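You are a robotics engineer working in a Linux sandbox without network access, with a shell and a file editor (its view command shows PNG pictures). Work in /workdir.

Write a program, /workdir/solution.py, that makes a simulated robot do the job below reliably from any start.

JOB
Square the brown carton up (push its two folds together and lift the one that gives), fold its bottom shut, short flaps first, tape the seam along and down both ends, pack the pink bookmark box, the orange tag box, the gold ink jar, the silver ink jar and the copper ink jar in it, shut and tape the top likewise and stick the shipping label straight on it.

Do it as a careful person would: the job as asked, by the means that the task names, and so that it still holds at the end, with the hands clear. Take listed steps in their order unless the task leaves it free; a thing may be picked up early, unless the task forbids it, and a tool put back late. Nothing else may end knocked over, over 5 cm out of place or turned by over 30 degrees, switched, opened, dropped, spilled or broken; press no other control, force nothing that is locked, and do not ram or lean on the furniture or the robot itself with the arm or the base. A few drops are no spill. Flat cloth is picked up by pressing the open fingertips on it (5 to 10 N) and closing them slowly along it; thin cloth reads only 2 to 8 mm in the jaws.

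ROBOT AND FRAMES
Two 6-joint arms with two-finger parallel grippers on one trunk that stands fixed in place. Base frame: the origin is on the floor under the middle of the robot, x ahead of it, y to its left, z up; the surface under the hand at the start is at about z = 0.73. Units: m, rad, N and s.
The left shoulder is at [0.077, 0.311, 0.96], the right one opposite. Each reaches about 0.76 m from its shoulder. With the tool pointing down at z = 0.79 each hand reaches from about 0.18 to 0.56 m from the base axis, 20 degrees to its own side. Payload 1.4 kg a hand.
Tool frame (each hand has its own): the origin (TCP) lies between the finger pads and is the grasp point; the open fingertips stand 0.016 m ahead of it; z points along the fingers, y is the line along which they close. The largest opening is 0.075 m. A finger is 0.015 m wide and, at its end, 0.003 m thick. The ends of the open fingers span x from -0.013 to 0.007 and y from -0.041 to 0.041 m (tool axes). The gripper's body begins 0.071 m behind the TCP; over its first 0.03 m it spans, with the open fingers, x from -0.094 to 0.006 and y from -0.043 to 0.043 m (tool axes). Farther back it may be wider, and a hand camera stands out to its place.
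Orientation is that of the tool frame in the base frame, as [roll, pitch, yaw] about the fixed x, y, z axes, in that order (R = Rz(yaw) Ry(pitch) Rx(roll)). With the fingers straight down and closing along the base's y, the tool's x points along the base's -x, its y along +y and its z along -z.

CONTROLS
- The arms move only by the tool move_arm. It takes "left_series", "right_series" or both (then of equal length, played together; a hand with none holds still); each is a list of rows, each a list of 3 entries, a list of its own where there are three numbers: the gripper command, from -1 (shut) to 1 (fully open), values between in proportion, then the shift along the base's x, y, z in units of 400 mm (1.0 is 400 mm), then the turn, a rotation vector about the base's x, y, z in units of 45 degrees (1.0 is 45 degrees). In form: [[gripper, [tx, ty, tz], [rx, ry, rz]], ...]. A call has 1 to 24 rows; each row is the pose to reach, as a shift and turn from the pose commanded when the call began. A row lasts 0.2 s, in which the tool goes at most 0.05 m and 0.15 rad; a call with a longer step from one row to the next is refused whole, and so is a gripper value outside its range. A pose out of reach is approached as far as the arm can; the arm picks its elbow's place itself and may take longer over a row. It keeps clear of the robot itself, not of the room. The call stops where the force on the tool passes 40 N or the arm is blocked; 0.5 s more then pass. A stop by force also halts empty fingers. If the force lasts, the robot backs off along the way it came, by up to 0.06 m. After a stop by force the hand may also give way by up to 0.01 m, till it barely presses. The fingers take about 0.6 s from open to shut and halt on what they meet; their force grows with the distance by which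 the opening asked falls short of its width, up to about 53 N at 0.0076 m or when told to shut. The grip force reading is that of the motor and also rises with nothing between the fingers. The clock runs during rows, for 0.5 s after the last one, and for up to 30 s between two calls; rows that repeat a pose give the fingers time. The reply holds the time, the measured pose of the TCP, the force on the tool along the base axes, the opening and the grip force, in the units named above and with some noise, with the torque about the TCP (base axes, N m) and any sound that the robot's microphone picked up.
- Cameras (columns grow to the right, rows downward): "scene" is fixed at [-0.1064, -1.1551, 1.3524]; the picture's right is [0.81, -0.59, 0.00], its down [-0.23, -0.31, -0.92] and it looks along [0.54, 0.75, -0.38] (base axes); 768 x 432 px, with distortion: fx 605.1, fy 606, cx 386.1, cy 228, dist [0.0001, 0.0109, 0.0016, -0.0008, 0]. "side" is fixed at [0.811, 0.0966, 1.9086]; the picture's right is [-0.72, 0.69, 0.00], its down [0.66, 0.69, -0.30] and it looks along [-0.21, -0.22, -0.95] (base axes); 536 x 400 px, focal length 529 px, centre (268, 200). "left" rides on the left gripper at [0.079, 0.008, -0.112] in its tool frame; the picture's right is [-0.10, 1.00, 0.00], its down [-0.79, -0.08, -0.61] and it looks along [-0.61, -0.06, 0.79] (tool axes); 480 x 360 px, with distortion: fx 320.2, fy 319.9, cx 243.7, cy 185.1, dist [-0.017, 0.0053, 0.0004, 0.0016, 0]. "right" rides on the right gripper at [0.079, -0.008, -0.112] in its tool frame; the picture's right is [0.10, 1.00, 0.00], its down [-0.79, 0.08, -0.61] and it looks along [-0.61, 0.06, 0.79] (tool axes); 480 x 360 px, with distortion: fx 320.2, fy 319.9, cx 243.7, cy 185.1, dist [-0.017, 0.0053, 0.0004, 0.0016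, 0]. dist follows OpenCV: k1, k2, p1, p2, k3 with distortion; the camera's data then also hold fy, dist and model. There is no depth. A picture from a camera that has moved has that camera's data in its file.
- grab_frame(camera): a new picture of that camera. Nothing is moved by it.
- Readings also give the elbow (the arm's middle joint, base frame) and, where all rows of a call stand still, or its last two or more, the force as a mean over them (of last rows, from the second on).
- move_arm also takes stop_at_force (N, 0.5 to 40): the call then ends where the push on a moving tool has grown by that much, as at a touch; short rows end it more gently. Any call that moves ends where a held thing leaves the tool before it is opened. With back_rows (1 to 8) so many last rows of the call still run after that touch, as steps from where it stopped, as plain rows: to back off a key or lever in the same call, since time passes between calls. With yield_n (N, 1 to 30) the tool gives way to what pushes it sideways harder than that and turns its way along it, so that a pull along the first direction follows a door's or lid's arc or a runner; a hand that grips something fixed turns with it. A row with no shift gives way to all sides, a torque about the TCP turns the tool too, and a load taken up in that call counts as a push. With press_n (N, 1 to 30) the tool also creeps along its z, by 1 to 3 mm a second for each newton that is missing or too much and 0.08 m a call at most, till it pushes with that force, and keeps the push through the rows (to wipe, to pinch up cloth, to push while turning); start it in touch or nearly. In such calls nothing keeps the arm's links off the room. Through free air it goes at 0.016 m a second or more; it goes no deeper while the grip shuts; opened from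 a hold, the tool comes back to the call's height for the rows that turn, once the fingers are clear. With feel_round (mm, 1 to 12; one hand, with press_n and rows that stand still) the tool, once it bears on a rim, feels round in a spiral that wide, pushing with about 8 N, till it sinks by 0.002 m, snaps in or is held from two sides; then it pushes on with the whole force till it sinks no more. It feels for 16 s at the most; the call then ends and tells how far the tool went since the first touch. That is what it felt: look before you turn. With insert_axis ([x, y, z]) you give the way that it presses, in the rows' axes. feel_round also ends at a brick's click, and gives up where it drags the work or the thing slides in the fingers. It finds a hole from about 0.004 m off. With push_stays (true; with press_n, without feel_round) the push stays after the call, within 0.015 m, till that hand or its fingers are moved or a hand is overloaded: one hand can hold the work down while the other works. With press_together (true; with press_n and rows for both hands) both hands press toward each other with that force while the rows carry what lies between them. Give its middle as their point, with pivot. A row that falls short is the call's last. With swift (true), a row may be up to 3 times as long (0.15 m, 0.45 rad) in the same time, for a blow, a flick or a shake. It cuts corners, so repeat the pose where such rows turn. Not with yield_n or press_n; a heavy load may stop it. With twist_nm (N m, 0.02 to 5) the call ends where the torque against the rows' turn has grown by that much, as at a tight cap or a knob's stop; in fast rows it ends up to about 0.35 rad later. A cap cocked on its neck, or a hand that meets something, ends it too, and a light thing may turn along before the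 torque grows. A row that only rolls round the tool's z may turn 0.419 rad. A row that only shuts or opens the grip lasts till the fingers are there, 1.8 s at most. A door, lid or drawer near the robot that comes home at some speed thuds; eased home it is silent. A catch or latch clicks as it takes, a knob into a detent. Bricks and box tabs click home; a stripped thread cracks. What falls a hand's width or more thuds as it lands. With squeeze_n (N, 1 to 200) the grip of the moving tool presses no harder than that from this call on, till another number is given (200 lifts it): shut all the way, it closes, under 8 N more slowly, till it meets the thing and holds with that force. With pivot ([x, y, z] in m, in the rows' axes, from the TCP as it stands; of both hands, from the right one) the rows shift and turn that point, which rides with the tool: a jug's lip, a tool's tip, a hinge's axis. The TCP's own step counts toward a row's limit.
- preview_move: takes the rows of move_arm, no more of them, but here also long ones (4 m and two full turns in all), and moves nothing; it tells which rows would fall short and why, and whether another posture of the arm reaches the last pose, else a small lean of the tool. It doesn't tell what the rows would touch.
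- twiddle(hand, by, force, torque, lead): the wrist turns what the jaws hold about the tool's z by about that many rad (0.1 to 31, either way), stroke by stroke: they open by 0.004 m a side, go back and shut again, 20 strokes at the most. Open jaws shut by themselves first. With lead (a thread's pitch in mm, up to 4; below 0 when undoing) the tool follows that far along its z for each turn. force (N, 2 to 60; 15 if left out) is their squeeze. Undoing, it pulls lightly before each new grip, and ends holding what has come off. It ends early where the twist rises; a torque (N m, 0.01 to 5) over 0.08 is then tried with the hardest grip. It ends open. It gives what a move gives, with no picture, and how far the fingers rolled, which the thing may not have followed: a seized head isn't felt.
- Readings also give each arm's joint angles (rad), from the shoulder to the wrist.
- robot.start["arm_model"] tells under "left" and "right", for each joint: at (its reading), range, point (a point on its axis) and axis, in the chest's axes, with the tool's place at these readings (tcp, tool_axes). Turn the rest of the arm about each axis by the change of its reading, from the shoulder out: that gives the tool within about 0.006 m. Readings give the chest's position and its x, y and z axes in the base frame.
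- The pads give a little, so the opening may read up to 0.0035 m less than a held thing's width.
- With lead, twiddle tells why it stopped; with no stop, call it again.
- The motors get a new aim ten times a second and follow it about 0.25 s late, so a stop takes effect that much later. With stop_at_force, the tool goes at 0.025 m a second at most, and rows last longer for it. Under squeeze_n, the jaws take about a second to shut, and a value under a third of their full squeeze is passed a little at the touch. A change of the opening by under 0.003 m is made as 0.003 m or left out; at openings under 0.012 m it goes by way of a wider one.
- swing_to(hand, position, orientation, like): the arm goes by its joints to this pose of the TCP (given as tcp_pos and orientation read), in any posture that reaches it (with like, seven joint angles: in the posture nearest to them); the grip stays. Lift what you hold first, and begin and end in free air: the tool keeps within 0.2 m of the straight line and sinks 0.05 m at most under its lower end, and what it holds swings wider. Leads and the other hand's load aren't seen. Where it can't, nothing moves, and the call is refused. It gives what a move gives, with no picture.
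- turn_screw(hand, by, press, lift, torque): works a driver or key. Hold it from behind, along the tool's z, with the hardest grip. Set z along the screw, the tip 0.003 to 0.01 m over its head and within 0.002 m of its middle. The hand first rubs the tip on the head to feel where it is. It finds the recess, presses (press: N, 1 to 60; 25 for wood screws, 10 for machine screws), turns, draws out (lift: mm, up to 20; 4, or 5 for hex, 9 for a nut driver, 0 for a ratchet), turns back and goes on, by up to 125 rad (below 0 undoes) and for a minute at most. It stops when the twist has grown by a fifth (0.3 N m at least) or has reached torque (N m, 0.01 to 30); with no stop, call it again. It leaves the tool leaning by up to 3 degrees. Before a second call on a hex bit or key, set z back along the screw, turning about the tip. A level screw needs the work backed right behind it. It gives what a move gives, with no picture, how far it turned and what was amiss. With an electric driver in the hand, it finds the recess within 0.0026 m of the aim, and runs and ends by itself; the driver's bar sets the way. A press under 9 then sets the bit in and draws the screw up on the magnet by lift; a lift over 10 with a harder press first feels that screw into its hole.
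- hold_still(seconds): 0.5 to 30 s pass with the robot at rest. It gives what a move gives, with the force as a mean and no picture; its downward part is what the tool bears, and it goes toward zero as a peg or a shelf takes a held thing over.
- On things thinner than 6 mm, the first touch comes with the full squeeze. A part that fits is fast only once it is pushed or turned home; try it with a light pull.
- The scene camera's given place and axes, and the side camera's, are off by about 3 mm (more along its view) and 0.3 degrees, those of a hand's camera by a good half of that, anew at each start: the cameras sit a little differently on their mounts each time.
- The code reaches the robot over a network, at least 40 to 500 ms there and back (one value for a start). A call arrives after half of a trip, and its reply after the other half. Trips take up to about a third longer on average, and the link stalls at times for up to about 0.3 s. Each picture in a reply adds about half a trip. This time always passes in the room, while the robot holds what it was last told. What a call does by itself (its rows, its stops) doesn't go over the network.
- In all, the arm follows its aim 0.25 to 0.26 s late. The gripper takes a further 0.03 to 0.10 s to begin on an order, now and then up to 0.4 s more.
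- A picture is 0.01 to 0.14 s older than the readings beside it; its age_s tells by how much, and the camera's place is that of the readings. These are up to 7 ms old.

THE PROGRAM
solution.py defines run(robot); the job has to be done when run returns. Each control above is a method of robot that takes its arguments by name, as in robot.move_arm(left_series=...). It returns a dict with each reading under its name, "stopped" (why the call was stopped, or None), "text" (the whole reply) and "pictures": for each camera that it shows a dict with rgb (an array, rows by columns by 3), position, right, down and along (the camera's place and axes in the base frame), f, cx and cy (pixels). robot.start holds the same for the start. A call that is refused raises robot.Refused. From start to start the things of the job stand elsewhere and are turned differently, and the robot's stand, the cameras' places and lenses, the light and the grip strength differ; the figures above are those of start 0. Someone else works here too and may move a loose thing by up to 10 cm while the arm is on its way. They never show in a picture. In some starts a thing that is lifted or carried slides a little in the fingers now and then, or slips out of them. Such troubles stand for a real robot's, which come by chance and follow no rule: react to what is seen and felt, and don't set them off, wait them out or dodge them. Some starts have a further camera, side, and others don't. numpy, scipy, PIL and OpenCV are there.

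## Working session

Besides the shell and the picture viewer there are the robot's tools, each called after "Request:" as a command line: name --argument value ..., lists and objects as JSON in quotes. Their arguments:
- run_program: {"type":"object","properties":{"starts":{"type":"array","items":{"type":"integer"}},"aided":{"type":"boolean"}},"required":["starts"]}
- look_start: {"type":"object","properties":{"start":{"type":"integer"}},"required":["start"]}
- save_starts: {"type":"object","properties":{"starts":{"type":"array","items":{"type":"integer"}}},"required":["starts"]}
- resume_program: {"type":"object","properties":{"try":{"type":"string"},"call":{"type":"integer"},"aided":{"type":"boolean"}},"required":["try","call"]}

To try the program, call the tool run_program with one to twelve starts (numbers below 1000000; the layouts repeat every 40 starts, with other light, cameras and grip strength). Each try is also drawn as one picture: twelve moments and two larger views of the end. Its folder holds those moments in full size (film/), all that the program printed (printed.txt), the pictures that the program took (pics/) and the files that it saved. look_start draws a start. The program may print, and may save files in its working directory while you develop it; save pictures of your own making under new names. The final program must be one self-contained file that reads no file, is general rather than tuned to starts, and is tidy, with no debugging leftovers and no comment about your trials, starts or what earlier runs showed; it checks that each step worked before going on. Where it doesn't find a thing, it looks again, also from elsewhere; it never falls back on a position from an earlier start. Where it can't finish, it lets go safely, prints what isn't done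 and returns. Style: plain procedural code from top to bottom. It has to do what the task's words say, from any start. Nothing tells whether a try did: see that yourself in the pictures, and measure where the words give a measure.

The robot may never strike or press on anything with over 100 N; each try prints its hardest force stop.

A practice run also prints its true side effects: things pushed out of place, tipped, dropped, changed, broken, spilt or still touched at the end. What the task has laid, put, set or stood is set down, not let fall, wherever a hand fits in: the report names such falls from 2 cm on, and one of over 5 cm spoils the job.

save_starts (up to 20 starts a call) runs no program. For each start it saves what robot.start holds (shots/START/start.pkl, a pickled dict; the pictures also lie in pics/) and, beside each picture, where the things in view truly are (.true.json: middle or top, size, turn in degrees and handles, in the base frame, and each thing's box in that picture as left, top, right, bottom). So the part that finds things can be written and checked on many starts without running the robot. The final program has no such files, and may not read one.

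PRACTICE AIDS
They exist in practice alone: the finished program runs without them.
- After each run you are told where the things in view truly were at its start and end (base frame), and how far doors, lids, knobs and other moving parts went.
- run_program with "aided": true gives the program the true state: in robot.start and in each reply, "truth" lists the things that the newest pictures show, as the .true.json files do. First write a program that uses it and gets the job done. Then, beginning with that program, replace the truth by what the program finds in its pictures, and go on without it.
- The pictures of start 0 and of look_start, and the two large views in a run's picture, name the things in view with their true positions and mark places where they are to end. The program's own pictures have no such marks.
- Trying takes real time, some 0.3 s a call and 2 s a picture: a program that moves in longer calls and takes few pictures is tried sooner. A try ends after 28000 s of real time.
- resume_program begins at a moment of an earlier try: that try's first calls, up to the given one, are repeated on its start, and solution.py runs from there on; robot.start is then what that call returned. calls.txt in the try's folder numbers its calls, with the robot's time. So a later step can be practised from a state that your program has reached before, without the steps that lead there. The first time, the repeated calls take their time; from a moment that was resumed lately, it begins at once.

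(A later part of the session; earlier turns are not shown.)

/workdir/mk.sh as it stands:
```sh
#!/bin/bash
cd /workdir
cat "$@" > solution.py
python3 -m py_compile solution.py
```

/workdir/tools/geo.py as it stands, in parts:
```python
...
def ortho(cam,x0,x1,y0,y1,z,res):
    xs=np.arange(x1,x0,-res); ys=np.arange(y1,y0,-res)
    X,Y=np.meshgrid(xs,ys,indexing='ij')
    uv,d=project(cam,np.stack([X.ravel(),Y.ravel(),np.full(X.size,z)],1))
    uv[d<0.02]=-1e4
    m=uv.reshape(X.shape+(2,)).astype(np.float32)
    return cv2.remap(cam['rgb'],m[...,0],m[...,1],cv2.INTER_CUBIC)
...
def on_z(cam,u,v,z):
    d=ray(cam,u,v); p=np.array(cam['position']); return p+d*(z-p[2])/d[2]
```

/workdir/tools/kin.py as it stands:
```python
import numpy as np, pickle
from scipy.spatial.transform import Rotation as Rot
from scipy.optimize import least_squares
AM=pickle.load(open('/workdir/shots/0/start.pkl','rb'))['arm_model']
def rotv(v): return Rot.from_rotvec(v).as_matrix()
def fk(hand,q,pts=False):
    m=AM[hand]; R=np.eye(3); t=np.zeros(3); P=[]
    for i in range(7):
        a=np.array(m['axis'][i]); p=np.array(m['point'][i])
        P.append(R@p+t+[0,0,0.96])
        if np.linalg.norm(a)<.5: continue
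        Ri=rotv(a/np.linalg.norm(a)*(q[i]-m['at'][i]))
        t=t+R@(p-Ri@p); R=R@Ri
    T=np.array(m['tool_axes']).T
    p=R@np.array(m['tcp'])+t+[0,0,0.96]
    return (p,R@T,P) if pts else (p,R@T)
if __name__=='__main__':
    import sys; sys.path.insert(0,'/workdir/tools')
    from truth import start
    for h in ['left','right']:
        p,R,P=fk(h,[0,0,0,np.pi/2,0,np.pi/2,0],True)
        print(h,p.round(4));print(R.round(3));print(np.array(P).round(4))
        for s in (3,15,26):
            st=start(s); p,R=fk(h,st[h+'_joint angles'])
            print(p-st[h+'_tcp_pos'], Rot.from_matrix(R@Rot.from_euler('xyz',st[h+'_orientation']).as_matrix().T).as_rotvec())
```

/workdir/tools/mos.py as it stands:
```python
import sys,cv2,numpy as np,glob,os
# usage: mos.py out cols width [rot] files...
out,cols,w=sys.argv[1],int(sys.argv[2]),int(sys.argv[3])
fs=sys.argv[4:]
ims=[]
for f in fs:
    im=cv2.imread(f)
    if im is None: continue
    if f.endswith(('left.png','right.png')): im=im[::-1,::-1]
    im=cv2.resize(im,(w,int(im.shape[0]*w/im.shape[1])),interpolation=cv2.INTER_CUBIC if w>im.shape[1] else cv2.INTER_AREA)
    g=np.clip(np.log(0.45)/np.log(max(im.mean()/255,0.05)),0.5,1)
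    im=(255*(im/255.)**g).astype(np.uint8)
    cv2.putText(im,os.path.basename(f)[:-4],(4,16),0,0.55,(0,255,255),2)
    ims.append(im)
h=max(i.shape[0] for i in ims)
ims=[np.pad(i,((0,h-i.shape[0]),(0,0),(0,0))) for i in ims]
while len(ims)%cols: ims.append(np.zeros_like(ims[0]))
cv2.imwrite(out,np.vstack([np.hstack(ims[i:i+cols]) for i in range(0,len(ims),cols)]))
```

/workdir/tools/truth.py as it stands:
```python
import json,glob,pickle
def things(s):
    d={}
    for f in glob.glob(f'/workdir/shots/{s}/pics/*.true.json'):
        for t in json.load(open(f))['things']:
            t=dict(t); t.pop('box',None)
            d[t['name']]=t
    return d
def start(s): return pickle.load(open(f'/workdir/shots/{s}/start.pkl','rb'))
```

View /workdir/v/a.png

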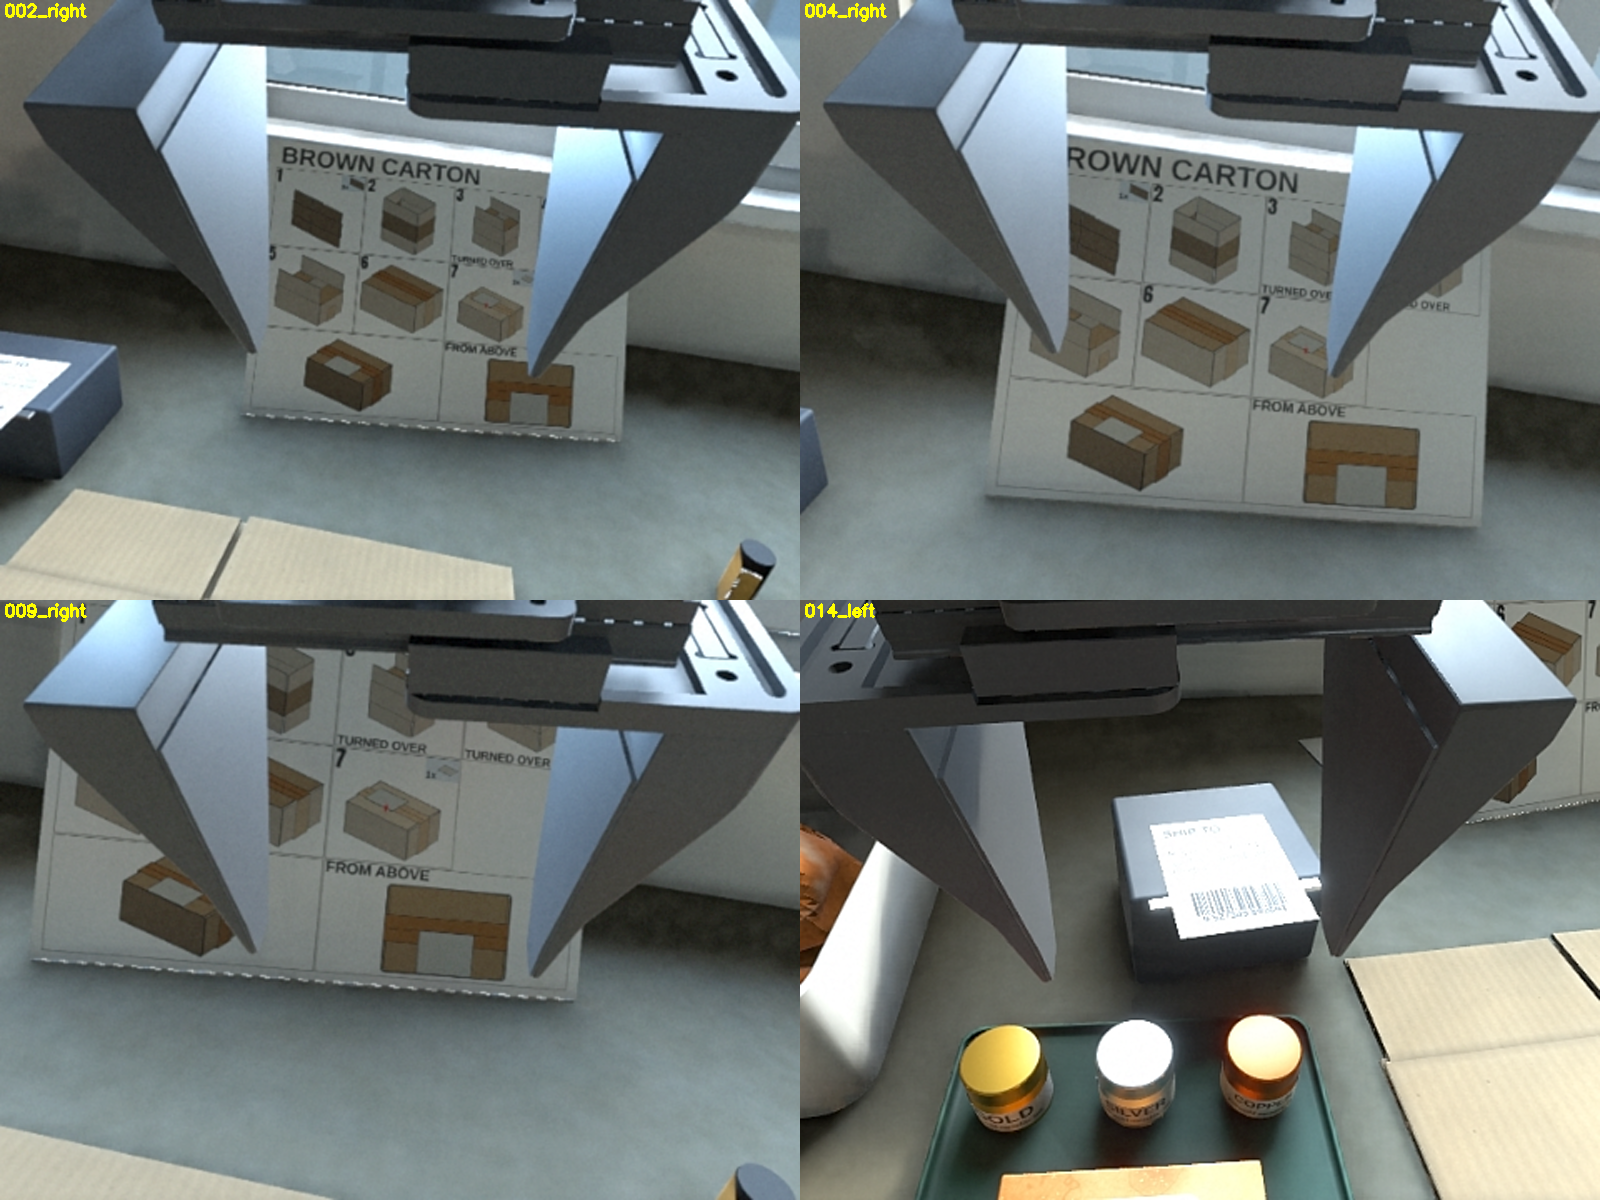

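```bash
cd /workdir; cat > src/base.py <<'E'
import numpy as np
import cv2
from scipy.spatial.transform import Rotation

S = {}
EX, EY, EZ = np.eye(3)
DOWN = np.diag([-1.0, 1.0, -1.0])
LOW = np.array([-2.58, -1.535, 0.035, -1.535, -1.535, -2.059])
HIGH = np.array([2.58, 2.059, 3.05, 1.535, 1.535, 2.059])


def vec(*a):
    return np.array(a, float)


def unit(v):
    v = np.asarray(v, float)
    return v / np.linalg.norm(v)


def rot(axis, deg):
    return Rotation.from_rotvec(unit(axis) * np.radians(deg)).as_matrix()


def rotvec(R):
    return Rotation.from_matrix(R).as_rotvec()


def from_rotvec(v):
    return Rotation.from_rotvec(v).as_matrix()


def frame(z, x):
    z = unit(z)
    x = unit(np.asarray(x, float) - z * np.dot(x, z))
    return np.stack([x, np.cross(z, x), z], 1)


def joints(hand, p, R):
    """Joint angles for a tool pose, and how far they stay inside their ranges (rad, below 0: out of reach)."""
    w = p - 0.1663 * R[:, 2] - 0.044 * R[:, 0] - vec(0.06, 0.3 if hand == 'left' else -0.3, 0.96)
    q1 = np.arctan2(w[1], w[0])
    ahead, side = vec(np.cos(q1), np.sin(q1), 0), vec(-np.sin(q1), np.cos(q1), 0)
    q5 = np.arcsin(np.clip(R[:, 2] @ side, -1, 1))
    pitch = np.arctan2(-R[2, 2], R[:, 2] @ ahead)
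    if pitch < -2:
        pitch += 2 * np.pi
    under = -np.sin(pitch) * ahead - np.cos(pitch) * EZ
    q6 = np.arctan2(np.cross(under, R[:, 0]) @ R[:, 2], under @ R[:, 0])
    r, h = w @ ahead - 0.02 - 0.074 * np.cos(pitch), w[2] + 0.074 * np.sin(pitch)
    c = (r * r + h * h - 0.264 ** 2 - 0.2522 ** 2) / (2 * 0.264 * 0.2522)
    bend = np.arccos(np.clip(c, -1, 1))
    q2 = np.arctan2(r, h) - np.arctan2(0.2522 * np.sin(bend), 0.264 + 0.2522 * np.cos(bend))
    q3 = bend + 0.2402
    q = vec(q1, q2, q3, pitch - (q2 + q3 - np.pi / 2), q5, q6)
    return q, min(np.min(q - LOW), np.min(HIGH - q), bend - 0.15 if c < 1 else 0.85 - c)


def pose(hand):
    r = S['last']
    return np.array(r[hand + '_tcp_pos'], float), Rotation.from_euler('xyz', r[hand + '_orientation']).as_matrix()


def begin(robot):
    S['robot'] = robot
    S['last'] = robot.start
    S['cmd'] = {h: pose(h) for h in ('left', 'right')}
    S['grip'] = {h: 1.0 for h in ('left', 'right')}


def path(p0, R0, pts, step, turn):
    rows = []
    for p1, R1 in pts:
        w = rotvec(R1 @ R0.T)
        n = max(1, int(np.ceil(max(np.linalg.norm(p1 - p0) / step, np.linalg.norm(w) / turn))))
        rows += [(p0 + (p1 - p0) * k / n, from_rotvec(w * k / n) @ R0) for k in range(1, n + 1)]
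        p0, R0 = p1, R1
    return rows


def play(rows, **kw):
    n = max(len(v) for v in rows.values())
    for h, v in rows.items():
        m = min(joints(h, *a)[1] for a in v)
        if m < 0:
            log('REACH', h, m)
    for i in range(0, n, 24):
        args = {}
        ends = {}
        for h, v in rows.items():
            v = (v + [v[-1]] * (n - len(v)))[i:i + 24]
            p0, R0 = S['cmd'][h]
            args[h + '_series'] = [[float(S['grip'][h]), ((p - p0) / 0.4).tolist(), (rotvec(R @ R0.T) / (np.pi / 4)).tolist()] for p, R in v]
            ends[h] = v[-1]
        r = S['robot'].move_arm(**args, **kw)
        S['last'] = r
        for h in rows:
            S['cmd'][h] = pose(h) if r['stopped'] else ends[h]
        trace(r, rows, ends)
        if r['stopped']:
            break
    return r


def go(hand, p, R=None, step=0.045, turn=0.14, **kw):
    p0, R0 = S['cmd'][hand]
    return play({hand: path(p0, R0, [(np.asarray(p, float), R0 if R is None else R)], step, turn)}, **kw)


E
cat > src/dbg.py <<'E'
LOG = open('log.txt', 'w')
np.set_printoptions(precision=4, suppress=True, linewidth=200)


def log(*a):
    print(*a, file=LOG, flush=True)


def trace(r, rows, ends):
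    S['n'] = S.get('n', 0) + 1
    for h in rows:
        p, R = pose(h)
        log('  #%d t%.0f %s' % (S['n'], r['t'], h[0]), 'p', p, 'err', ((p - ends[h][0]) * 1000).round(0), np.degrees(rotvec(R @ ends[h][1].T)).round(1), 'F', r[h + '_wrist_force'], 'w', r[h + '_gripper_width'], r[h + '_finger_force'], r['stopped'] or '')
    for line in r['text'].split('\n'):
        if not line.startswith(('t:', 'left_', 'right_', 'chest', 'left joints', 'right joints')):
            log('     !', line)


def snap(*cams):
    for cam in cams:
        S['n'] = S.get('n', 0) + 1
        r = S['robot'].grab_frame(camera=cam)
        log('  #%d snap' % S['n'], cam)
    S['truth'] = r.get('truth')
    return r['pictures'][cam]


def angles():
    t = S['truth']
    t = t['things'] if isinstance(t, dict) else t
    log('    ', '; '.join('%s %s' % (x['name'][13:], x['now']) for x in t if 'now' in x), [(x['centre'], x['yaw'], x['tilt']) for x in t if x['name'] == 'brown carton'])


E
cat > tools/t.py <<'E'
exec(open('/workdir/src/base.py').read())
np.set_printoptions(precision=3, suppress=True, linewidth=200)
import sys; sys.path.insert(0,'/workdir/tools')
E
python3 -c "
exec(open('tools/t.py').read())
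import kin
for h in ['left','right']:
  for k in range(3):
    q=np.array([0.3,0.5,0,1.2,0.8,1.2,0.5])+np.random.randn(7)*.2; q[2]=0
    p,R=kin.fk(h,q); print(h,q,joints(h,p,R))
# reach with tool straight down / tilted
for z in (0.75,0.8,0.85,0.9,0.95,1.0,1.05):
  s=''
  for tilt in (-20,0,15,30,45,60,90):
    ok=[x for x in np.arange(0.05,0.9,0.01) if joints('right',vec(x,-0.3,z),rot(EY,-tilt)@DOWN)[1]>0]
    s+=' | %d: %s'%(tilt,'%.2f-%.2f'%(ok[0],ok[-1]) if ok else '-')
  print(z,s)
"

```

```text
left [0.23  0.789 0.    1.205 0.941 1.271 0.404] (array([-0.231,  0.789,  1.204,  0.941, -0.299, -0.404]), np.float64(0.5941047935959993))
left [0.359 0.461 0.    1.218 0.744 1.078 0.563] (array([-0.36 ,  0.461,  1.217,  0.744, -0.493, -0.563]), np.float64(0.7909595193403832))
left [0.164 0.568 0.    1.518 0.902 1.1   0.901] (array([-0.164,  0.568,  1.518,  0.902, -0.471, -0.901]), np.float64(0.6328545102930103))
right [0.214 0.273 0.    1.127 0.77  0.995 0.605] (array([0.214, 0.273, 1.127, 0.77 , 0.576, 0.605]), np.float64(0.736576729497052))
right [0.307 0.717 0.    1.242 0.712 1.162 0.903] (array([0.307, 0.717, 1.242, 0.713, 0.409, 0.903]), np.float64(0.8222489838383154))
right [0.363 0.581 0.    1.299 0.969 0.993 0.542] (array([0.363, 0.581, 1.299, 0.969, 0.577, 0.542]), np.float64(0.5660014624051812))
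0.75  | -20: 0.05-0.46 | 0: 0.12-0.54 | 15: 0.18-0.61 | 30: 0.25-0.67 | 45: 0.31-0.73 | 60: 0.39-0.77 | 90: 0.65-0.80
0.8  | -20: 0.05-0.45 | 0: 0.07-0.54 | 15: 0.13-0.60 | 30: 0.22-0.67 | 45: 0.30-0.73 | 60: 0.36-0.78 | 90: 0.63-0.82
0.85  | -20: 0.05-0.43 | 0: 0.05-0.53 | 15: 0.07-0.59 | 30: 0.13-0.66 | 45: 0.20-0.72 | 60: 0.34-0.77 | 90: 0.59-0.83
0.9  | -20: 0.05-0.39 | 0: 0.06-0.51 | 15: 0.08-0.58 | 30: 0.11-0.64 | 45: 0.18-0.71 | 60: 0.24-0.77 | 90: 0.53-0.83
0.95  | -20: 0.09-0.32 | 0: 0.09-0.47 | 15: 0.09-0.55 | 30: 0.11-0.62 | 45: 0.15-0.69 | 60: 0.22-0.75 | 90: 0.40-0.83
1.0  | -20: - | 0: 0.16-0.41 | 15: 0.13-0.52 | 30: 0.11-0.60 | 45: 0.15-0.67 | 60: 0.19-0.74 | 90: 0.30-0.82
1.05  | -20: - | 0: - | 15: 0.18-0.47 | 30: 0.14-0.56 | 45: 0.15-0.64 | 60: 0.19-0.71 | 90: 0.28-0.81
```

```bash
cd /workdir; cat > exp/e2.py <<'E'
def view(hand, target, dist, yaw, tilt, roll=0):
    R = rot(EZ, yaw) @ rot(EY, -tilt) @ DOWN @ rot(EZ, roll)
    cam = vec(0.079, 0.008 if hand == 'left' else -0.008, -0.112)
    d = unit(vec(-0.61, 0, 0.79) + 0.22 * vec(0.79, 0, 0.61))
    p = np.asarray(target) - R @ (cam + d * dist)
    log('view', p, joints(hand, p, R))
    if joints(hand, p, R)[1] < 0.02:
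        return
    p0, R0 = S['cmd'][hand]
    go(hand, vec(p0[0], p0[1], max(p0[2], 0.88)))
    go(hand, vec(p[0], p[1], max(p[2], 0.88)), R)
    go(hand, p, R)
    snap(hand)


def run(robot):
    begin(robot)
    S['grip']['right'] = 1
    g = vec(0.55, -0.61, 0.76)
    view('right', g, 0.30, -20, -15)
    view('right', vec(0.62, -0.61, 0.76), 0.22, -30, -5)
    view('right', vec(0.62, -0.61, 0.76), 0.22, -90, 20)
    view('right', vec(0.60, -0.61, 0.76), 0.2, -100, 35)
    view('right', vec(0.52, -0.61, 0.76), 0.25, -100, 30)
    view('right', vec(0.42, -0.63, 0.76), 0.22, -100, 20)
    view('right', vec(0.45, -0.63, 0.76), 0.25, -20, -20)
    view('right', vec(0.60, -0.61, 0.76), 0.22, 60, 0)
    view('right', vec(0.5, -0.412, 0.735), 0.18, 70, 10)
    view('right', vec(0.39, -0.40, 0.735), 0.18, 0, 20)
    view('right', vec(0.39, -0.20, 0.735), 0.18, 0, 20)
    view('right', vec(0.95, -0.3, 0.9), 0.3, 0, 50)
    view('right', vec(0.88, -0.3, 0.8), 0.25, 0, 45)
    go('right', vec(0.45, -0.3, 0.95), rot(EY, -10) @ DOWN)
    view('left', vec(0.65, 0.035, 0.8), 0.2, -20, 30)
    view('left', vec(0.62, 0.035, 0.8), 0.2, -80, 40)
    view('left', vec(0.5, -0.042, 0.735), 0.2, -80, 20)
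E
./mk.sh src/base.py src/dbg.py exp/e2.py
```

```text
(no output)
```

Request:
run_program --starts '[0]'

```text
start 0: the program ran to its end; ended at 35 s after 25 calls; force stops 0; side effects: none; picture: runs/004_start0/film.png
truly, at the start (base frame, m): brown carton middle [0.503, -0.152, 0.732], turned -91.0 degrees; pink bookmark box middle [0.391, 0.108, 0.746], turned -94.0 degrees; brown carton inside top [0.459, -0.151, 0.808], turned -91.0 degrees; orange tag box middle [0.476, 0.102, 0.75], turned -94.0 degrees; gold ink jar middle [0.558, 0.16, 0.754], turned -94.0 degrees; silver ink jar middle [0.554, 0.096, 0.754], turned -94.0 degrees; copper ink jar middle [0.549, 0.032, 0.754], turned -94.0 degrees; shipping label middle [0.65, 0.035, 0.805], turned -85.0 degrees; brown carton left bottom flap middle [0.419, -0.116, 0.738], turned to 0.0 degrees (shut 90.0, open 0.0); brown carton front bottom flap middle [0.414, -0.151, 0.732], turned to 0.0 degrees (shut 90.0, open 0.0); brown carton back bottom flap middle [0.412, -0.301, 0.741], turned to 0.0 degrees (shut 90.0, open 0.0); brown carton left wall middle [0.504, -0.117, 0.738], turned to 2.0 degrees (shut 90.0, open 0.0); brown carton right bottom flap middle [0.415, -0.336, 0.734], turned to -0.0 degrees (shut 90.0, open 0.0); brown carton back wall middle [0.501, -0.302, 0.741], turned to 178.0 degrees (shut 90.0, open 0.0); brown carton right wall middle [0.5, -0.337, 0.734], turned to 2.0 degrees (shut 90.0, open 0.0); brown carton left top flap middle [0.589, -0.118, 0.738], turned to 0.0 degrees (shut 90.0, open 0.0)
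truly, at the end (base frame, m): brown carton middle [0.503, -0.152, 0.732], turned -91.0 degrees; pink bookmark box middle [0.391, 0.108, 0.746], turned -94.0 degrees; brown carton inside top [0.459, -0.151, 0.808], turned -91.0 degrees; orange tag box middle [0.476, 0.102, 0.75], turned -94.0 degrees; gold ink jar middle [0.558, 0.16, 0.754], turned -94.0 degrees; silver ink jar middle [0.554, 0.096, 0.754], turned -94.0 degrees; copper ink jar middle [0.549, 0.032, 0.754], turned -94.0 degrees; shipping label middle [0.65, 0.035, 0.805], turned -85.0 degrees; brown carton left wall middle [0.504, -0.117, 0.738], turned to 2.0 degrees (shut 90.0, open 0.0); order tray middle [0.471, 0.102, 0.735], turned -94.0 degrees; brown carton left bottom flap middle [0.419, -0.116, 0.738], turned to 0.0 degrees (shut 90.0, open 0.0); brown carton left top flap middle [0.589, -0.118, 0.738], turned to 0.0 degrees (shut 90.0, open 0.0); brown carton front bottom flap middle [0.414, -0.151, 0.732], turned to 0.0 degrees (shut 90.0, open 0.0); brown carton front top flap middle [0.592, -0.154, 0.732], turned to 0.0 degrees (shut 90.0, open 0.0); label feeder middle [0.683, 0.037, 0.767], turned -85.0 degrees; brown carton back bottom flap middle [0.412, -0.301, 0.741], turned to 0.0 degrees (shut 90.0, open 0.0)
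truly, parts that move: brown carton left bottom flap turns from 90 (shut) to 0 (open) degrees: 0 at the start, 0 to 0 on the way, 0 at the end; brown carton front bottom flap turns from 90 (shut) to 0 (open) degrees: 0 at the start, 0 to 0 on the way, 0 at the end; brown carton back bottom flap turns from 90 (shut) to 0 (open) degrees: 0 at the start, 0 to 0 on the way, 0 at the end; brown carton left wall turns from 90 (shut) to 0 (open) degrees: 2 at the start, 2 to 2 on the way, 2 at the end; brown carton right bottom flap turns from 90 (shut) to 0 (open) degrees: -0 at the start, -0 to -0 on the way, -0 at the end; brown carton back wall turns from 90 (shut) to 0 (open) degrees: 178 at the start, 178 to 178 on the way, 178 at the end; brown carton right wall turns from 90 (shut) to 0 (open) degrees: 2 at the start, 2 to 2 on the way, 2 at the end; brown carton left top flap turns from 90 (shut) to 0 (open) degrees: 0 at the start, 0 to 0 on the way, 0 at the end
```

```bash
cd /workdir; cat runs/004_start0/log.txt | cut -c1-170; ls runs/004_start0/pics/*png; python3 tools/mos.py v/a.png 3 640 $(ls runs/004_start0/pics/*png | grep -v 000_)
```

```text
view [ 0.547  -0.6004  0.9266] (array([-0.5263,  1.2922,  0.2402,  1.8671, -0.0457, -0.1714]), np.float64(-1.634699391308935))
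view [ 0.6177 -0.5994  0.8479] (array([-0.4953,  1.3906,  0.2402,  1.598 ,  0.0025,  0.0282]), np.float64(-1.7130516333295942))
view [ 0.628  -0.5663  0.8366] (array([-0.4157,  1.3683,  0.2402,  1.3871, -0.3182,  1.1316]), np.float64(-0.874309811147247))
view [ 0.6156 -0.5674  0.8128] (array([-0.3536,  1.4193,  0.2402,  1.358 , -0.5997,  1.3533]), np.float64(-0.6819164011749171))
view [ 0.542  -0.5316  0.8449] (array([-0.3651,  1.1955,  0.5052,  1.3319, -0.5132,  1.3516]), np.float64(0.11504847711463048))
  #1 t1 r p [ 0.3576 -0.1631  0.9448] err [0. 0. 0.] [ 0.1  0.  -0. ] F [-0.3, -0.1, 0.5] w 0.0752 0.0 
REACH right -0.18986906571000894
  #2 t4 r p [ 0.5471 -0.5259  0.882 ] err [5. 6. 2.] [ 0.5 -1.7  3.1] F [-3.4, 0.7, -0.3] w 0.0752 0.0 
     ! right hand out of reach, approached as far as the arm can: row 13 (row 13: joint 4 at its end (1 is at the shoulder); short by 0.005 m and 0.017 rad)
  #3 t5 r p [ 0.5292 -0.52    0.8342] err [-13.  12. -11.] [2.1 3.  1.7] F [4.8, -1.3, -0.2] w 0.0752 0.1 
  #4 snap right
view [ 0.4355 -0.5883  0.8366] (array([-0.6253,  0.8053,  1.2537,  0.9253, -0.3129,  1.0952]), np.float64(0.6096647805672293))
REACH right -0.18986906571000894
  #5 t6 r p [ 0.5505 -0.5275  0.8851] err [9. 4. 5.] [-0.5 -3.1  1.7] F [-1.1, 0.6, 0.0] w 0.0752 0.0 
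  #6 t8 r p [ 0.4274 -0.5881  0.8745] err [-8.  0. -5.] [-0.8  1.5 -1.1] F [3.4, -2.8, 0.3] w 0.0752 0.0 
  #7 t9 r p [ 0.4307 -0.5875  0.8517] err [-5.  1. 15.] [-0.8 -0.1  0.2] F [0.3, -0.6, 1.3] w 0.0752 0.0 
  #8 snap right
view [ 0.4649 -0.6269  0.8767] (array([-0.6273,  1.3672,  0.2402,  1.8709, -0.0941, -0.2623]), np.float64(-1.1454381614919762))
view [ 0.5856 -0.6189  0.847 ] (array([-0.4738,  1.3602,  0.2402,  1.5412,  0.    , -1.521 ]), np.float64(-0.9328970858609912))
view [ 0.4902 -0.4155  0.7854] (array([-0.2302,  0.8388,  1.4045,  0.8774,  0.1733, -1.4501]), np.float64(0.6089281224380718))
  #9 t10 r p [ 0.4354 -0.5902  0.8687] err [ -0.  -2. -11.] [-1.  -0.3  0.3] F [-1.2, 0.8, -1.1] w 0.0752 0.1 
  #10 t15 r p [ 0.4853 -0.4144  0.8844] err [-5.  1.  4.] [-0.9 -0.4 -1.3] F [-5.9, 1.2, -1.7] w 0.0752 0.0 
  #11 t16 r p [ 0.4828 -0.4139  0.7946] err [-7.  2.  9.] [-0.5  1.2  0.3] F [-0.1, -0.6, 1.5] w 0.0752 0.0 
  #12 snap right
view [ 0.3747 -0.392   0.7835] (array([-0.2984,  0.3643,  2.2529,  0.1896,  0.1007, -0.2813]), np.float64(0.7971402456986363))
  #13 t18 r p [ 0.4902 -0.4153  0.8681] err [  0.   0. -12.] [-0.7  0.3  0.3] F [0.1, -0.8, -1.0] w 0.0752 0.0 
  #14 t21 r p [ 0.3698 -0.3846  0.8764] err [-5.  7. -4.] [0.9 1.5 3.9] F [3.4, -0.2, -0.4] w 0.0752 0.2 
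  #15 t22 r p [ 0.3649 -0.3834  0.7857] err [-10.   9.   2.] [1.1 1.7 2. ] F [0.2, -0.3, 0.1] w 0.0752 0.1 
  #16 snap right
view [ 0.3747 -0.192   0.7835] (array([ 0.3465,  0.3797,  2.2284,  0.2036, -0.1164,  0.3271]), np.float64(0.821558582247393))
  #17 t24 r p [ 0.3787 -0.3874  0.8715] err [ 4.  5. -8.] [-0.  -1.5  1.9] F [-0.2, 0.5, -0.3] w 0.0752 0.0 
  #18 t25 r p [ 0.3694 -0.1874  0.877 ] err [-5.  5. -3.] [ 1.1 -0.3  3.5] F [-2.5, -1.1, -0.5] w 0.0752 0.1 
  #19 t27 r p [ 0.3641 -0.1893  0.7848] err [-11.   3.   1.] [0.1 2.  1.8] F [0.0, -0.8, 1.4] w 0.0752 0.1 
  #20 snap right
view [ 0.7964 -0.292   0.9648] (array([ 0.0126,  1.2393,  0.2402,  0.7895, -0.0096,  0.0081]), np.float64(-0.7895563916715108))
view [ 0.7797 -0.292   0.8611] (array([ 0.0126,  1.3907,  0.2402,  0.7253, -0.0089,  0.0089]), np.float64(-0.5905977849295568))
  #21 t29 r p [ 0.4614 -0.2967  0.9534] err [11.  3.  3.] [-0.4 -4.6 -0.4] F [-3.7, -0.8, -0.5] w 0.0752 0.1 
view [0.6097 0.0411 0.8565] (array([-0.4474,  1.3255,  0.2402,  1.0544,  0.0491, -0.0852]), np.float64(-0.19148781492207367))
view [0.6036 0.082  0.8487] (array([-0.2682,  1.349 ,  0.2402,  1.2072, -0.6197,  1.0165]), np.float64(-0.16570093573303246))
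view [ 0.487  -0.0143  0.7975] (array([-0.6139,  1.0763,  0.9131,  0.8995, -0.2435,  0.7513]), np.float64(0.5229470032757455))
  #22 t30 l p [0.3334 0.5116 0.9484] err [-0.  0.  0.] [0. 0. 0.] F [0.0, -0.2, 1.1] w 0.0752 0.0 
  #23 t33 l p [ 0.4899 -0.0152  0.8842] err [ 3. -1.  4.] [-0.5 -1.5  1.3] F [-5.6, 5.0, -2.8] w 0.0752 0.0 
  #24 t34 l p [ 0.4847 -0.0114  0.8098] err [-2.  3. 12.] [0.9 0.3 0.8] F [0.4, -0.4, -0.5] w 0.0752 0.1 
  #25 snap left
runs/004_start0/pics/000_left.png
runs/004_start0/pics/000_right.png
runs/004_start0/pics/000_scene.png
runs/004_start0/pics/000_side.png
runs/004_start0/pics/005_right.png
runs/004_start0/pics/009_right.png
runs/004_start0/pics/014_right.png
runs/004_start0/pics/019_right.png
runs/004_start0/pics/024_right.png
runs/004_start0/pics/030_left.png
```

View /workdir/v/a.png

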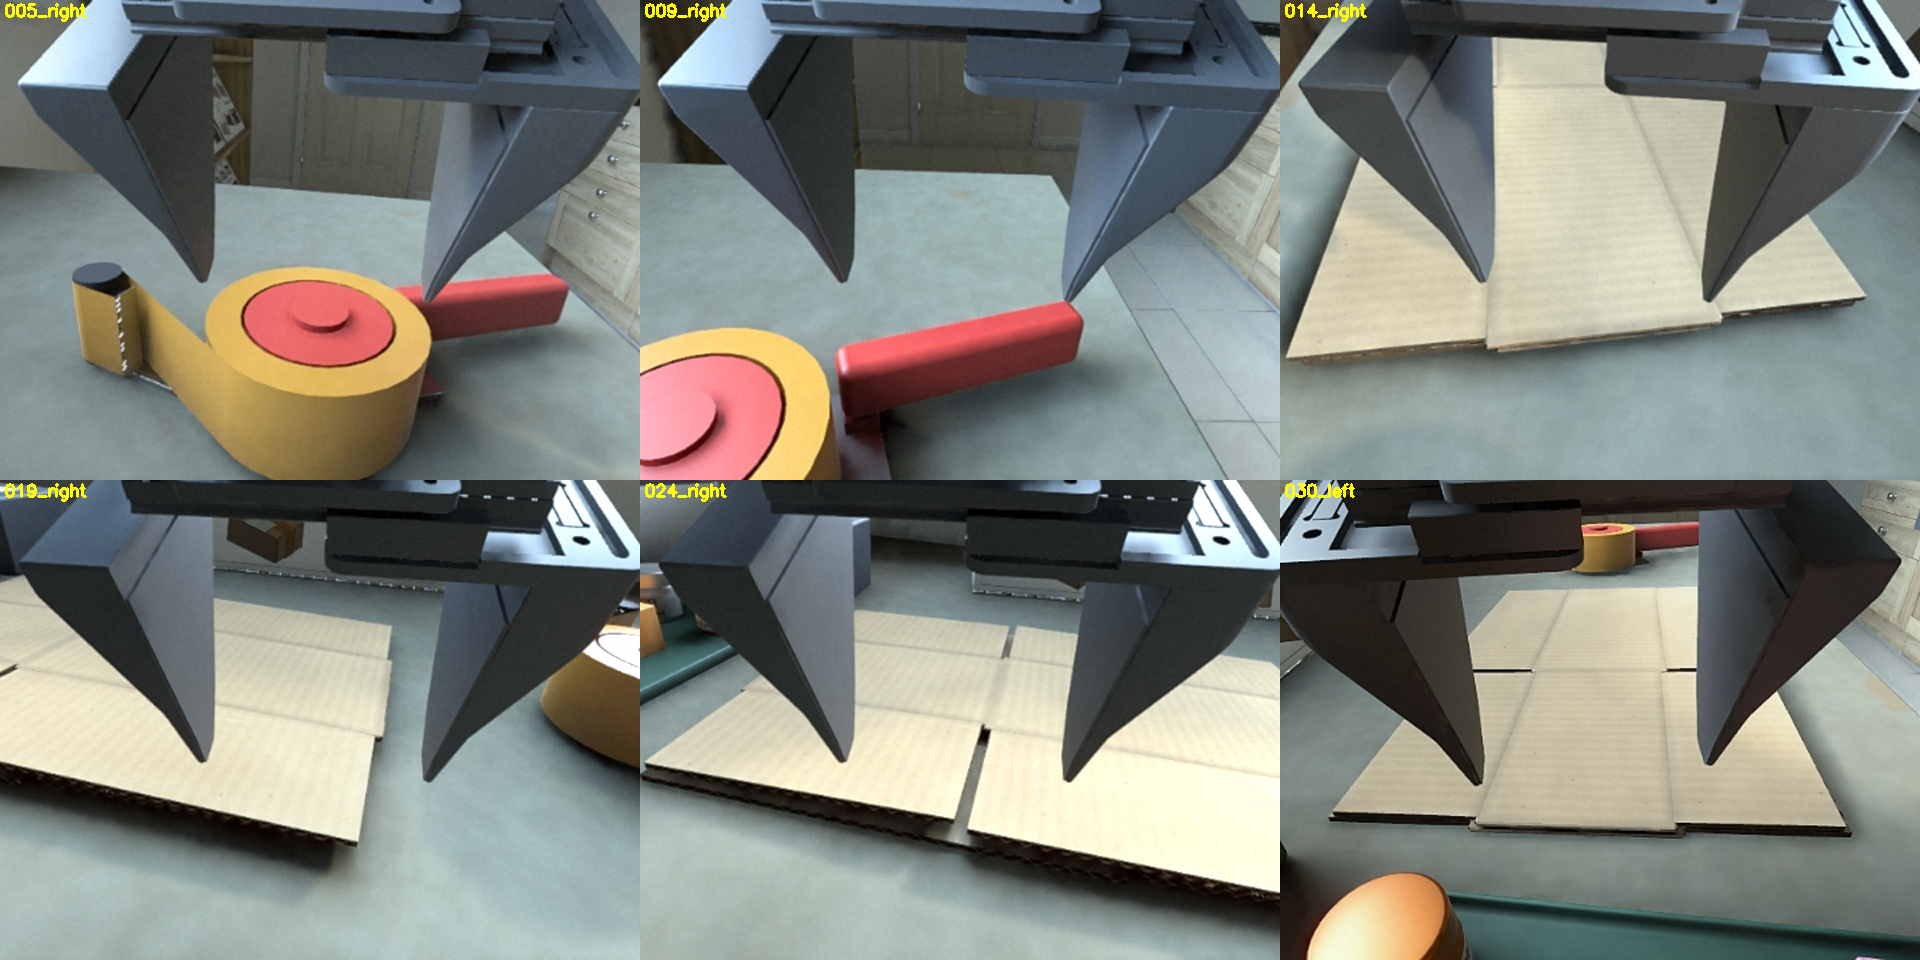

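```bash
cd /workdir; cat > exp/view.py <<'E'
def view(hand, target, dist, az, el, zsafe=0.88):
    """camera looks at target from azimuth az (deg, direction from target to camera), elevation el"""
    d = -vec(np.cos(np.radians(az)) * np.cos(np.radians(el)), np.sin(np.radians(az)) * np.cos(np.radians(el)), np.sin(np.radians(el)))
    cam = vec(0.079, 0.008 if hand == 'left' else -0.008, -0.112)
    dt = unit(vec(-0.61, 0, 0.79) + 0.3 * vec(0.79, 0, 0.61))
    best = None
    for roll in range(0, 360, 10):
        R = rot(d, roll) @ frame(d, EX + 0.01 * EY) @ frame(dt, EX).T
        p = np.asarray(target) - d * dist - R @ cam
        m = joints(hand, p, R)[1]
        if m > 0.05 and p[2] > 0.80 and (p + R @ vec(-0.09, 0, -0.07))[2] > 0.82:
            sc = min(m, 0.3) - 0.1 * np.linalg.norm(rotvec(R @ DOWN.T))
            if best is None or sc > best[0]:
                best = sc, p, R
    if best is None:
        log('no view', target, az, el)
        return
    _, p, R = best
    jgo(hand, p, R)
    snap(hand)


def forward(hand, q):
    Rb = rot(EZ, np.degrees(q[0]))
    pitch = q[1] + q[2] + q[3] - np.pi / 2
    r = 0.02 + 0.264 * np.sin(q[1]) + 0.2522 * np.sin(q[1] + q[2] - 0.2402) + 0.074 * np.cos(pitch)
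    h = 0.264 * np.cos(q[1]) + 0.2522 * np.cos(q[1] + q[2] - 0.2402) - 0.074 * np.sin(pitch)
    R = Rb @ from_rotvec(EY * pitch) @ from_rotvec(EZ * q[4]) @ from_rotvec(EX * q[5]) @ rot(EY, 90)
    return vec(0.06, 0.3 if hand == 'left' else -0.3, 0.96) + Rb @ vec(r, 0, h) + 0.1663 * R[:, 2] + 0.044 * R[:, 0], R


def jgo(hand, p, R):
    p0, R0 = S['cmd'][hand]
    q0, q1 = joints(hand, p0, R0)[0], joints(hand, p, R)[0]
    n = int(np.abs(q1 - q0).max() / 0.1) + 2
    pts = [forward(hand, q0 + (q1 - q0) * k / n - vec(0, 0.25 * np.sin(np.pi * k / n), 0, 0, 0, 0)) for k in range(1, n)] + [(p, R)]
    play({hand: path(p0, R0, pts, 0.048, 0.145)})


E
cat > exp/e3.py <<'E'
def run(robot):
    begin(robot)
    snap('side')
    n = vec(0.545, -0.65, 0.76)
    view('right', vec(0.45, -0.62, 0.76), 0.30, 90, 88)
    view('right', n, 0.22, 90, 88)
    view('right', n, 0.2, 100, 60)
    view('right', n, 0.2, 140, 50)
    view('right', n, 0.2, 60, 50)
    view('right', n, 0.2, 20, 70)
    view('right', n, 0.2, -120, 70)
    view('right', n, 0.2, -160, 60)
    view('right', vec(0.35, -0.62, 0.76), 0.25, 90, 88)
    view('right', vec(0.38, -0.62, 0.76), 0.22, -120, 60)
    view('right', vec(0.38, -0.62, 0.76), 0.22, 120, 50)
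    jgo('right', vec(0.35, -0.4, 0.98), DOWN)
    view('left', vec(0.56, 0.04, 0.8), 0.2, 150, 60)
    view('left', vec(0.56, 0.04, 0.8), 0.17, 100, 20)
    view('left', vec(0.56, 0.04, 0.8), 0.17, 160, 20)
E
python3 -c "
exec(open('tools/t.py').read());exec(open('exp/view.py').read())
q=vec(.3,.5,1.2,.8,.3,.5); print(joints('left',*forward('left',q)))
from truth import *; from geo import *
for s in (4,):
  im=ortho(start(s)['pictures']['side'],0.25,0.75,-0.8,-0.4,0.78,0.0005); cv2.imwrite('v/a.png',im[:,:,::-1])
  c=start(s)['pictures']['side']
  print(on_z(c,950-536,520-400,0.78),on_z(c,941-536,492-400,0.78))
"

```

```text
(array([0.3, 0.5, 1.2, 0.8, 0.3, 0.5]), np.float64(0.7350000000000004))
[ 0.518 -0.538  0.78 ] [ 0.617 -0.571  0.78 ]
```

```bash
cd /workdir; python3 -c "
exec(open('tools/t.py').read())
from truth import *; from geo import *
for s in range(40):
  im=ortho(start(s)['pictures']['side'],0.2,0.8,-0.85,-0.3,0.785,0.002).astype(float)
  r,g,b=im[...,0],im[...,1],im[...,2]
  m=((r>g*1.35)&(r>b*1.3)&(np.abs(g-b)<0.3*g+8)&(r>50)).astype(np.uint8)
  m=cv2.morphologyEx(m,cv2.MORPH_OPEN,np.ones((5,5)))
  n,l,st,c=cv2.connectedComponentsWithStats(m)
  print(s,[(round(0.8-c[i][1]*.002,3),round(-0.3-c[i][0]*.002,3),int(st[i][4])) for i in range(1,n) if st[i][4]>200])
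" | sed 's/np.float64//g'
```

```text
0 [((0.525), (-0.582), 1001), ((0.418), (-0.634), 1030)]
1 [((0.544), (-0.571), 1037), ((0.426), (-0.6), 931)]
2 [((0.532), (-0.513), 1088), ((0.417), (-0.56), 1279)]
3 [((0.419), (-0.566), 988), ((0.31), (-0.615), 901)]
4 [((0.515), (-0.534), 965), ((0.394), (-0.566), 1246)]
5 [((0.569), (-0.52), 982), ((0.462), (-0.527), 1048)]
6 [((0.523), (-0.589), 1053), ((0.395), (-0.608), 941)]
7 [((0.514), (-0.535), 995), ((0.401), (-0.583), 835)]
8 [((0.564), (-0.513), 1013), ((0.453), (-0.555), 1170)]
9 [((0.562), (-0.51), 579)]
10 [((0.509), (-0.566), 1024), ((0.389), (-0.577), 1374)]
11 [((0.462), (-0.6), 1003), ((0.343), (-0.632), 1067)]
12 [((0.603), (-0.417), 956), ((0.482), (-0.43), 1145)]
13 [((0.516), (-0.6), 1043), ((0.409), (-0.67), 890)]
14 [((0.562), (-0.406), 1065), ((0.442), (-0.443), 1075)]
15 [((0.471), (-0.552), 1000), ((0.347), (-0.567), 1143)]
16 [((0.612), (-0.482), 1137), ((0.5), (-0.538), 1322)]
17 [((0.457), (-0.61), 917), ((0.351), (-0.667), 1265)]
18 [((0.518), (-0.578), 1103), ((0.387), (-0.593), 1034)]
19 [((0.566), (-0.48), 988), ((0.446), (-0.517), 1110)]
20 [((0.516), (-0.467), 1076), ((0.425), (-0.499), 317)]
21 [((0.57), (-0.551), 1020), ((0.444), (-0.583), 888)]
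22 [((0.514), (-0.479), 1107), ((0.394), (-0.524), 904)]
23 [((0.436), (-0.614), 1132), ((0.365), (-0.646), 206)]
24 [((0.581), (-0.57), 986), ((0.462), (-0.595), 1425)]
25 [((0.559), (-0.464), 1168), ((0.467), (-0.528), 708)]
26 [((0.51), (-0.456), 1175), ((0.417), (-0.476), 494)]
27 [((0.561), (-0.532), 1056), ((0.435), (-0.562), 999)]
28 [((0.475), (-0.668), 1013), ((0.398), (-0.665), 545)]
29 [((0.481), (-0.668), 1016), ((0.356), (-0.7), 1096)]
30 [((0.522), (-0.518), 980), ((0.403), (-0.533), 1140)]
31 [((0.658), (-0.551), 989), ((0.538), (-0.554), 1357)]
32 [((0.423), (-0.623), 1023), ((0.312), (-0.671), 958)]
33 [((0.512), (-0.458), 1006), ((0.394), (-0.47), 1094)]
34 []
35 [((0.56), (-0.556), 968), ((0.471), (-0.579), 639)]
36 [((0.619), (-0.536), 1023), ((0.495), (-0.573), 1111)]
37 [((0.565), (-0.535), 1000), ((0.449), (-0.573), 1045)]
38 [((0.614), (-0.536), 1105), ((0.494), (-0.576), 956)]
39 [((0.566), (-0.541), 1028), ((0.445), (-0.575), 1172)]
```

```bash
cd /workdir; cat > exp/e3.py <<'E'
def run(robot):
    begin(robot)
    snap('side')
    n = vec(0.525, -0.585, 0.76)
    view('right', vec(0.42, -0.58, 0.76), 0.30, 90, 88)
    view('right', n, 0.22, 90, 88)
    view('right', n, 0.2, 100, 60)
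    view('right', n, 0.2, 140, 50)
    view('right', n, 0.2, 60, 50)
    view('right', n, 0.2, 20, 70)
    view('right', n, 0.2, -120, 70)
    view('right', n, 0.2, -160, 60)
    view('right', vec(0.32, -0.61, 0.76), 0.25, 90, 88)
    view('right', vec(0.36, -0.60, 0.76), 0.22, -120, 60)
    view('right', vec(0.36, -0.60, 0.76), 0.22, 120, 50)
    jgo('right', vec(0.35, -0.4, 0.98), DOWN)
    view('left', vec(0.54, 0.05, 0.8), 0.2, 150, 70)
    view('left', vec(0.54, 0.05, 0.8), 0.2, 100, 35)
    view('left', vec(0.54, 0.05, 0.8), 0.2, 160, 20)
E
./mk.sh src/base.py src/dbg.py exp/view.py exp/e3.py
```

```text
(no output)
```

Request:
run_program --starts '[3]'

```text
start 3: the program ran to its end; ended at 61 s after 30 calls; force stops 0; side effects: none; picture: runs/005_start3/film.png
truly, at the start (base frame, m): brown carton middle [0.407, -0.175, 0.732], turned -95.0 degrees; pink bookmark box middle [0.293, 0.115, 0.746], turned -91.0 degrees; brown carton inside top [0.363, -0.171, 0.808], turned -95.0 degrees; orange tag box middle [0.378, 0.114, 0.75], turned -91.0 degrees; gold ink jar middle [0.457, 0.177, 0.754], turned -91.0 degrees; silver ink jar middle [0.456, 0.113, 0.754], turned -91.0 degrees; copper ink jar middle [0.456, 0.049, 0.754], turned -91.0 degrees; shipping label middle [0.568, 0.048, 0.805], turned -95.0 degrees; order tray middle [0.373, 0.114, 0.735], turned -91.0 degrees; brown carton left bottom flap middle [0.326, -0.132, 0.738], turned to 0.0 degrees (shut 90.0, open 0.0); brown carton front bottom flap middle [0.319, -0.167, 0.732], turned to 0.0 degrees (shut 90.0, open 0.0); brown carton left wall middle [0.41, -0.14, 0.738], turned to 2.0 degrees (shut 90.0, open 0.0); brown carton back bottom flap middle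 [0.304, -0.316, 0.741], turned to 0.0 degrees (shut 90.0, open 0.0); brown carton back wall middle [0.393, -0.324, 0.741], turned to 178.0 degrees (shut 90.0, open 0.0); brown carton left top flap middle [0.495, -0.148, 0.738], turned to 0.0 degrees (shut 90.0, open 0.0); brown carton front top flap middle [0.495, -0.183, 0.732], turned to 0.0 degrees (shut 90.0, open 0.0)
truly, at the end (base frame, m): brown carton middle [0.407, -0.175, 0.732], turned -95.0 degrees; pink bookmark box middle [0.293, 0.115, 0.746], turned -91.0 degrees; brown carton inside top [0.363, -0.171, 0.808], turned -95.0 degrees; orange tag box middle [0.378, 0.114, 0.75], turned -91.0 degrees; gold ink jar middle [0.457, 0.177, 0.754], turned -91.0 degrees; silver ink jar middle [0.456, 0.113, 0.754], turned -91.0 degrees; copper ink jar middle [0.456, 0.049, 0.754], turned -91.0 degrees; shipping label middle [0.568, 0.048, 0.805], turned -95.0 degrees; label feeder middle [0.6, 0.045, 0.767], turned -95.0 degrees; order tray middle [0.373, 0.114, 0.735], turned -91.0 degrees; brown carton left top flap middle [0.495, -0.148, 0.738], turned to 0.0 degrees (shut 90.0, open 0.0); brown carton back wall middle [0.393, -0.324, 0.741], turned to 178.0 degrees (shut 90.0, open 0.0); brown carton back bottom flap middle [0.304, -0.316, 0.741], turned to 0.0 degrees (shut 90.0, open 0.0); brown carton left wall middle [0.41, -0.14, 0.738], turned to 2.0 degrees (shut 90.0, open 0.0); brown carton back top flap middle [0.481, -0.333, 0.741], turned to 0.0 degrees (shut 90.0, open 0.0); brown carton front top flap middle [0.495, -0.183, 0.732], turned to 0.0 degrees (shut 90.0, open 0.0)
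truly, parts that move: brown carton left bottom flap turns from 90 (shut) to 0 (open) degrees: 0 at the start, 0 to 0 on the way, 0 at the end; brown carton front bottom flap turns from 90 (shut) to 0 (open) degrees: 0 at the start, 0 to 0 on the way, 0 at the end; brown carton left wall turns from 90 (shut) to 0 (open) degrees: 2 at the start, 2 to 2 on the way, 2 at the end; brown carton back bottom flap turns from 90 (shut) to 0 (open) degrees: 0 at the start, 0 to 0 on the way, 0 at the end; brown carton back wall turns from 90 (shut) to 0 (open) degrees: 178 at the start, 178 to 178 on the way, 178 at the end; brown carton left top flap turns from 90 (shut) to 0 (open) degrees: 0 at the start, 0 to 0 on the way, 0 at the end; brown carton front top flap turns from 90 (shut) to 0 (open) degrees: 0 at the start, 0 to 0 on the way, 0 at the end; brown carton back top flap turns from 90 (shut) to 0 (open) degrees: 0 at the start, 0 to 0 on the way, 0 at the end
```

```bash
cd /workdir; d=$(ls -d runs/* | tail -1); grep -v '#' $d/log.txt | cut -c1-170;  python3 tools/mos.py v/a.png 3 640 $(ls $d/pics/*png | grep -v -e 000_ -e side)
```

```text
no view [ 0.525 -0.585  0.76 ] 20 70
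```

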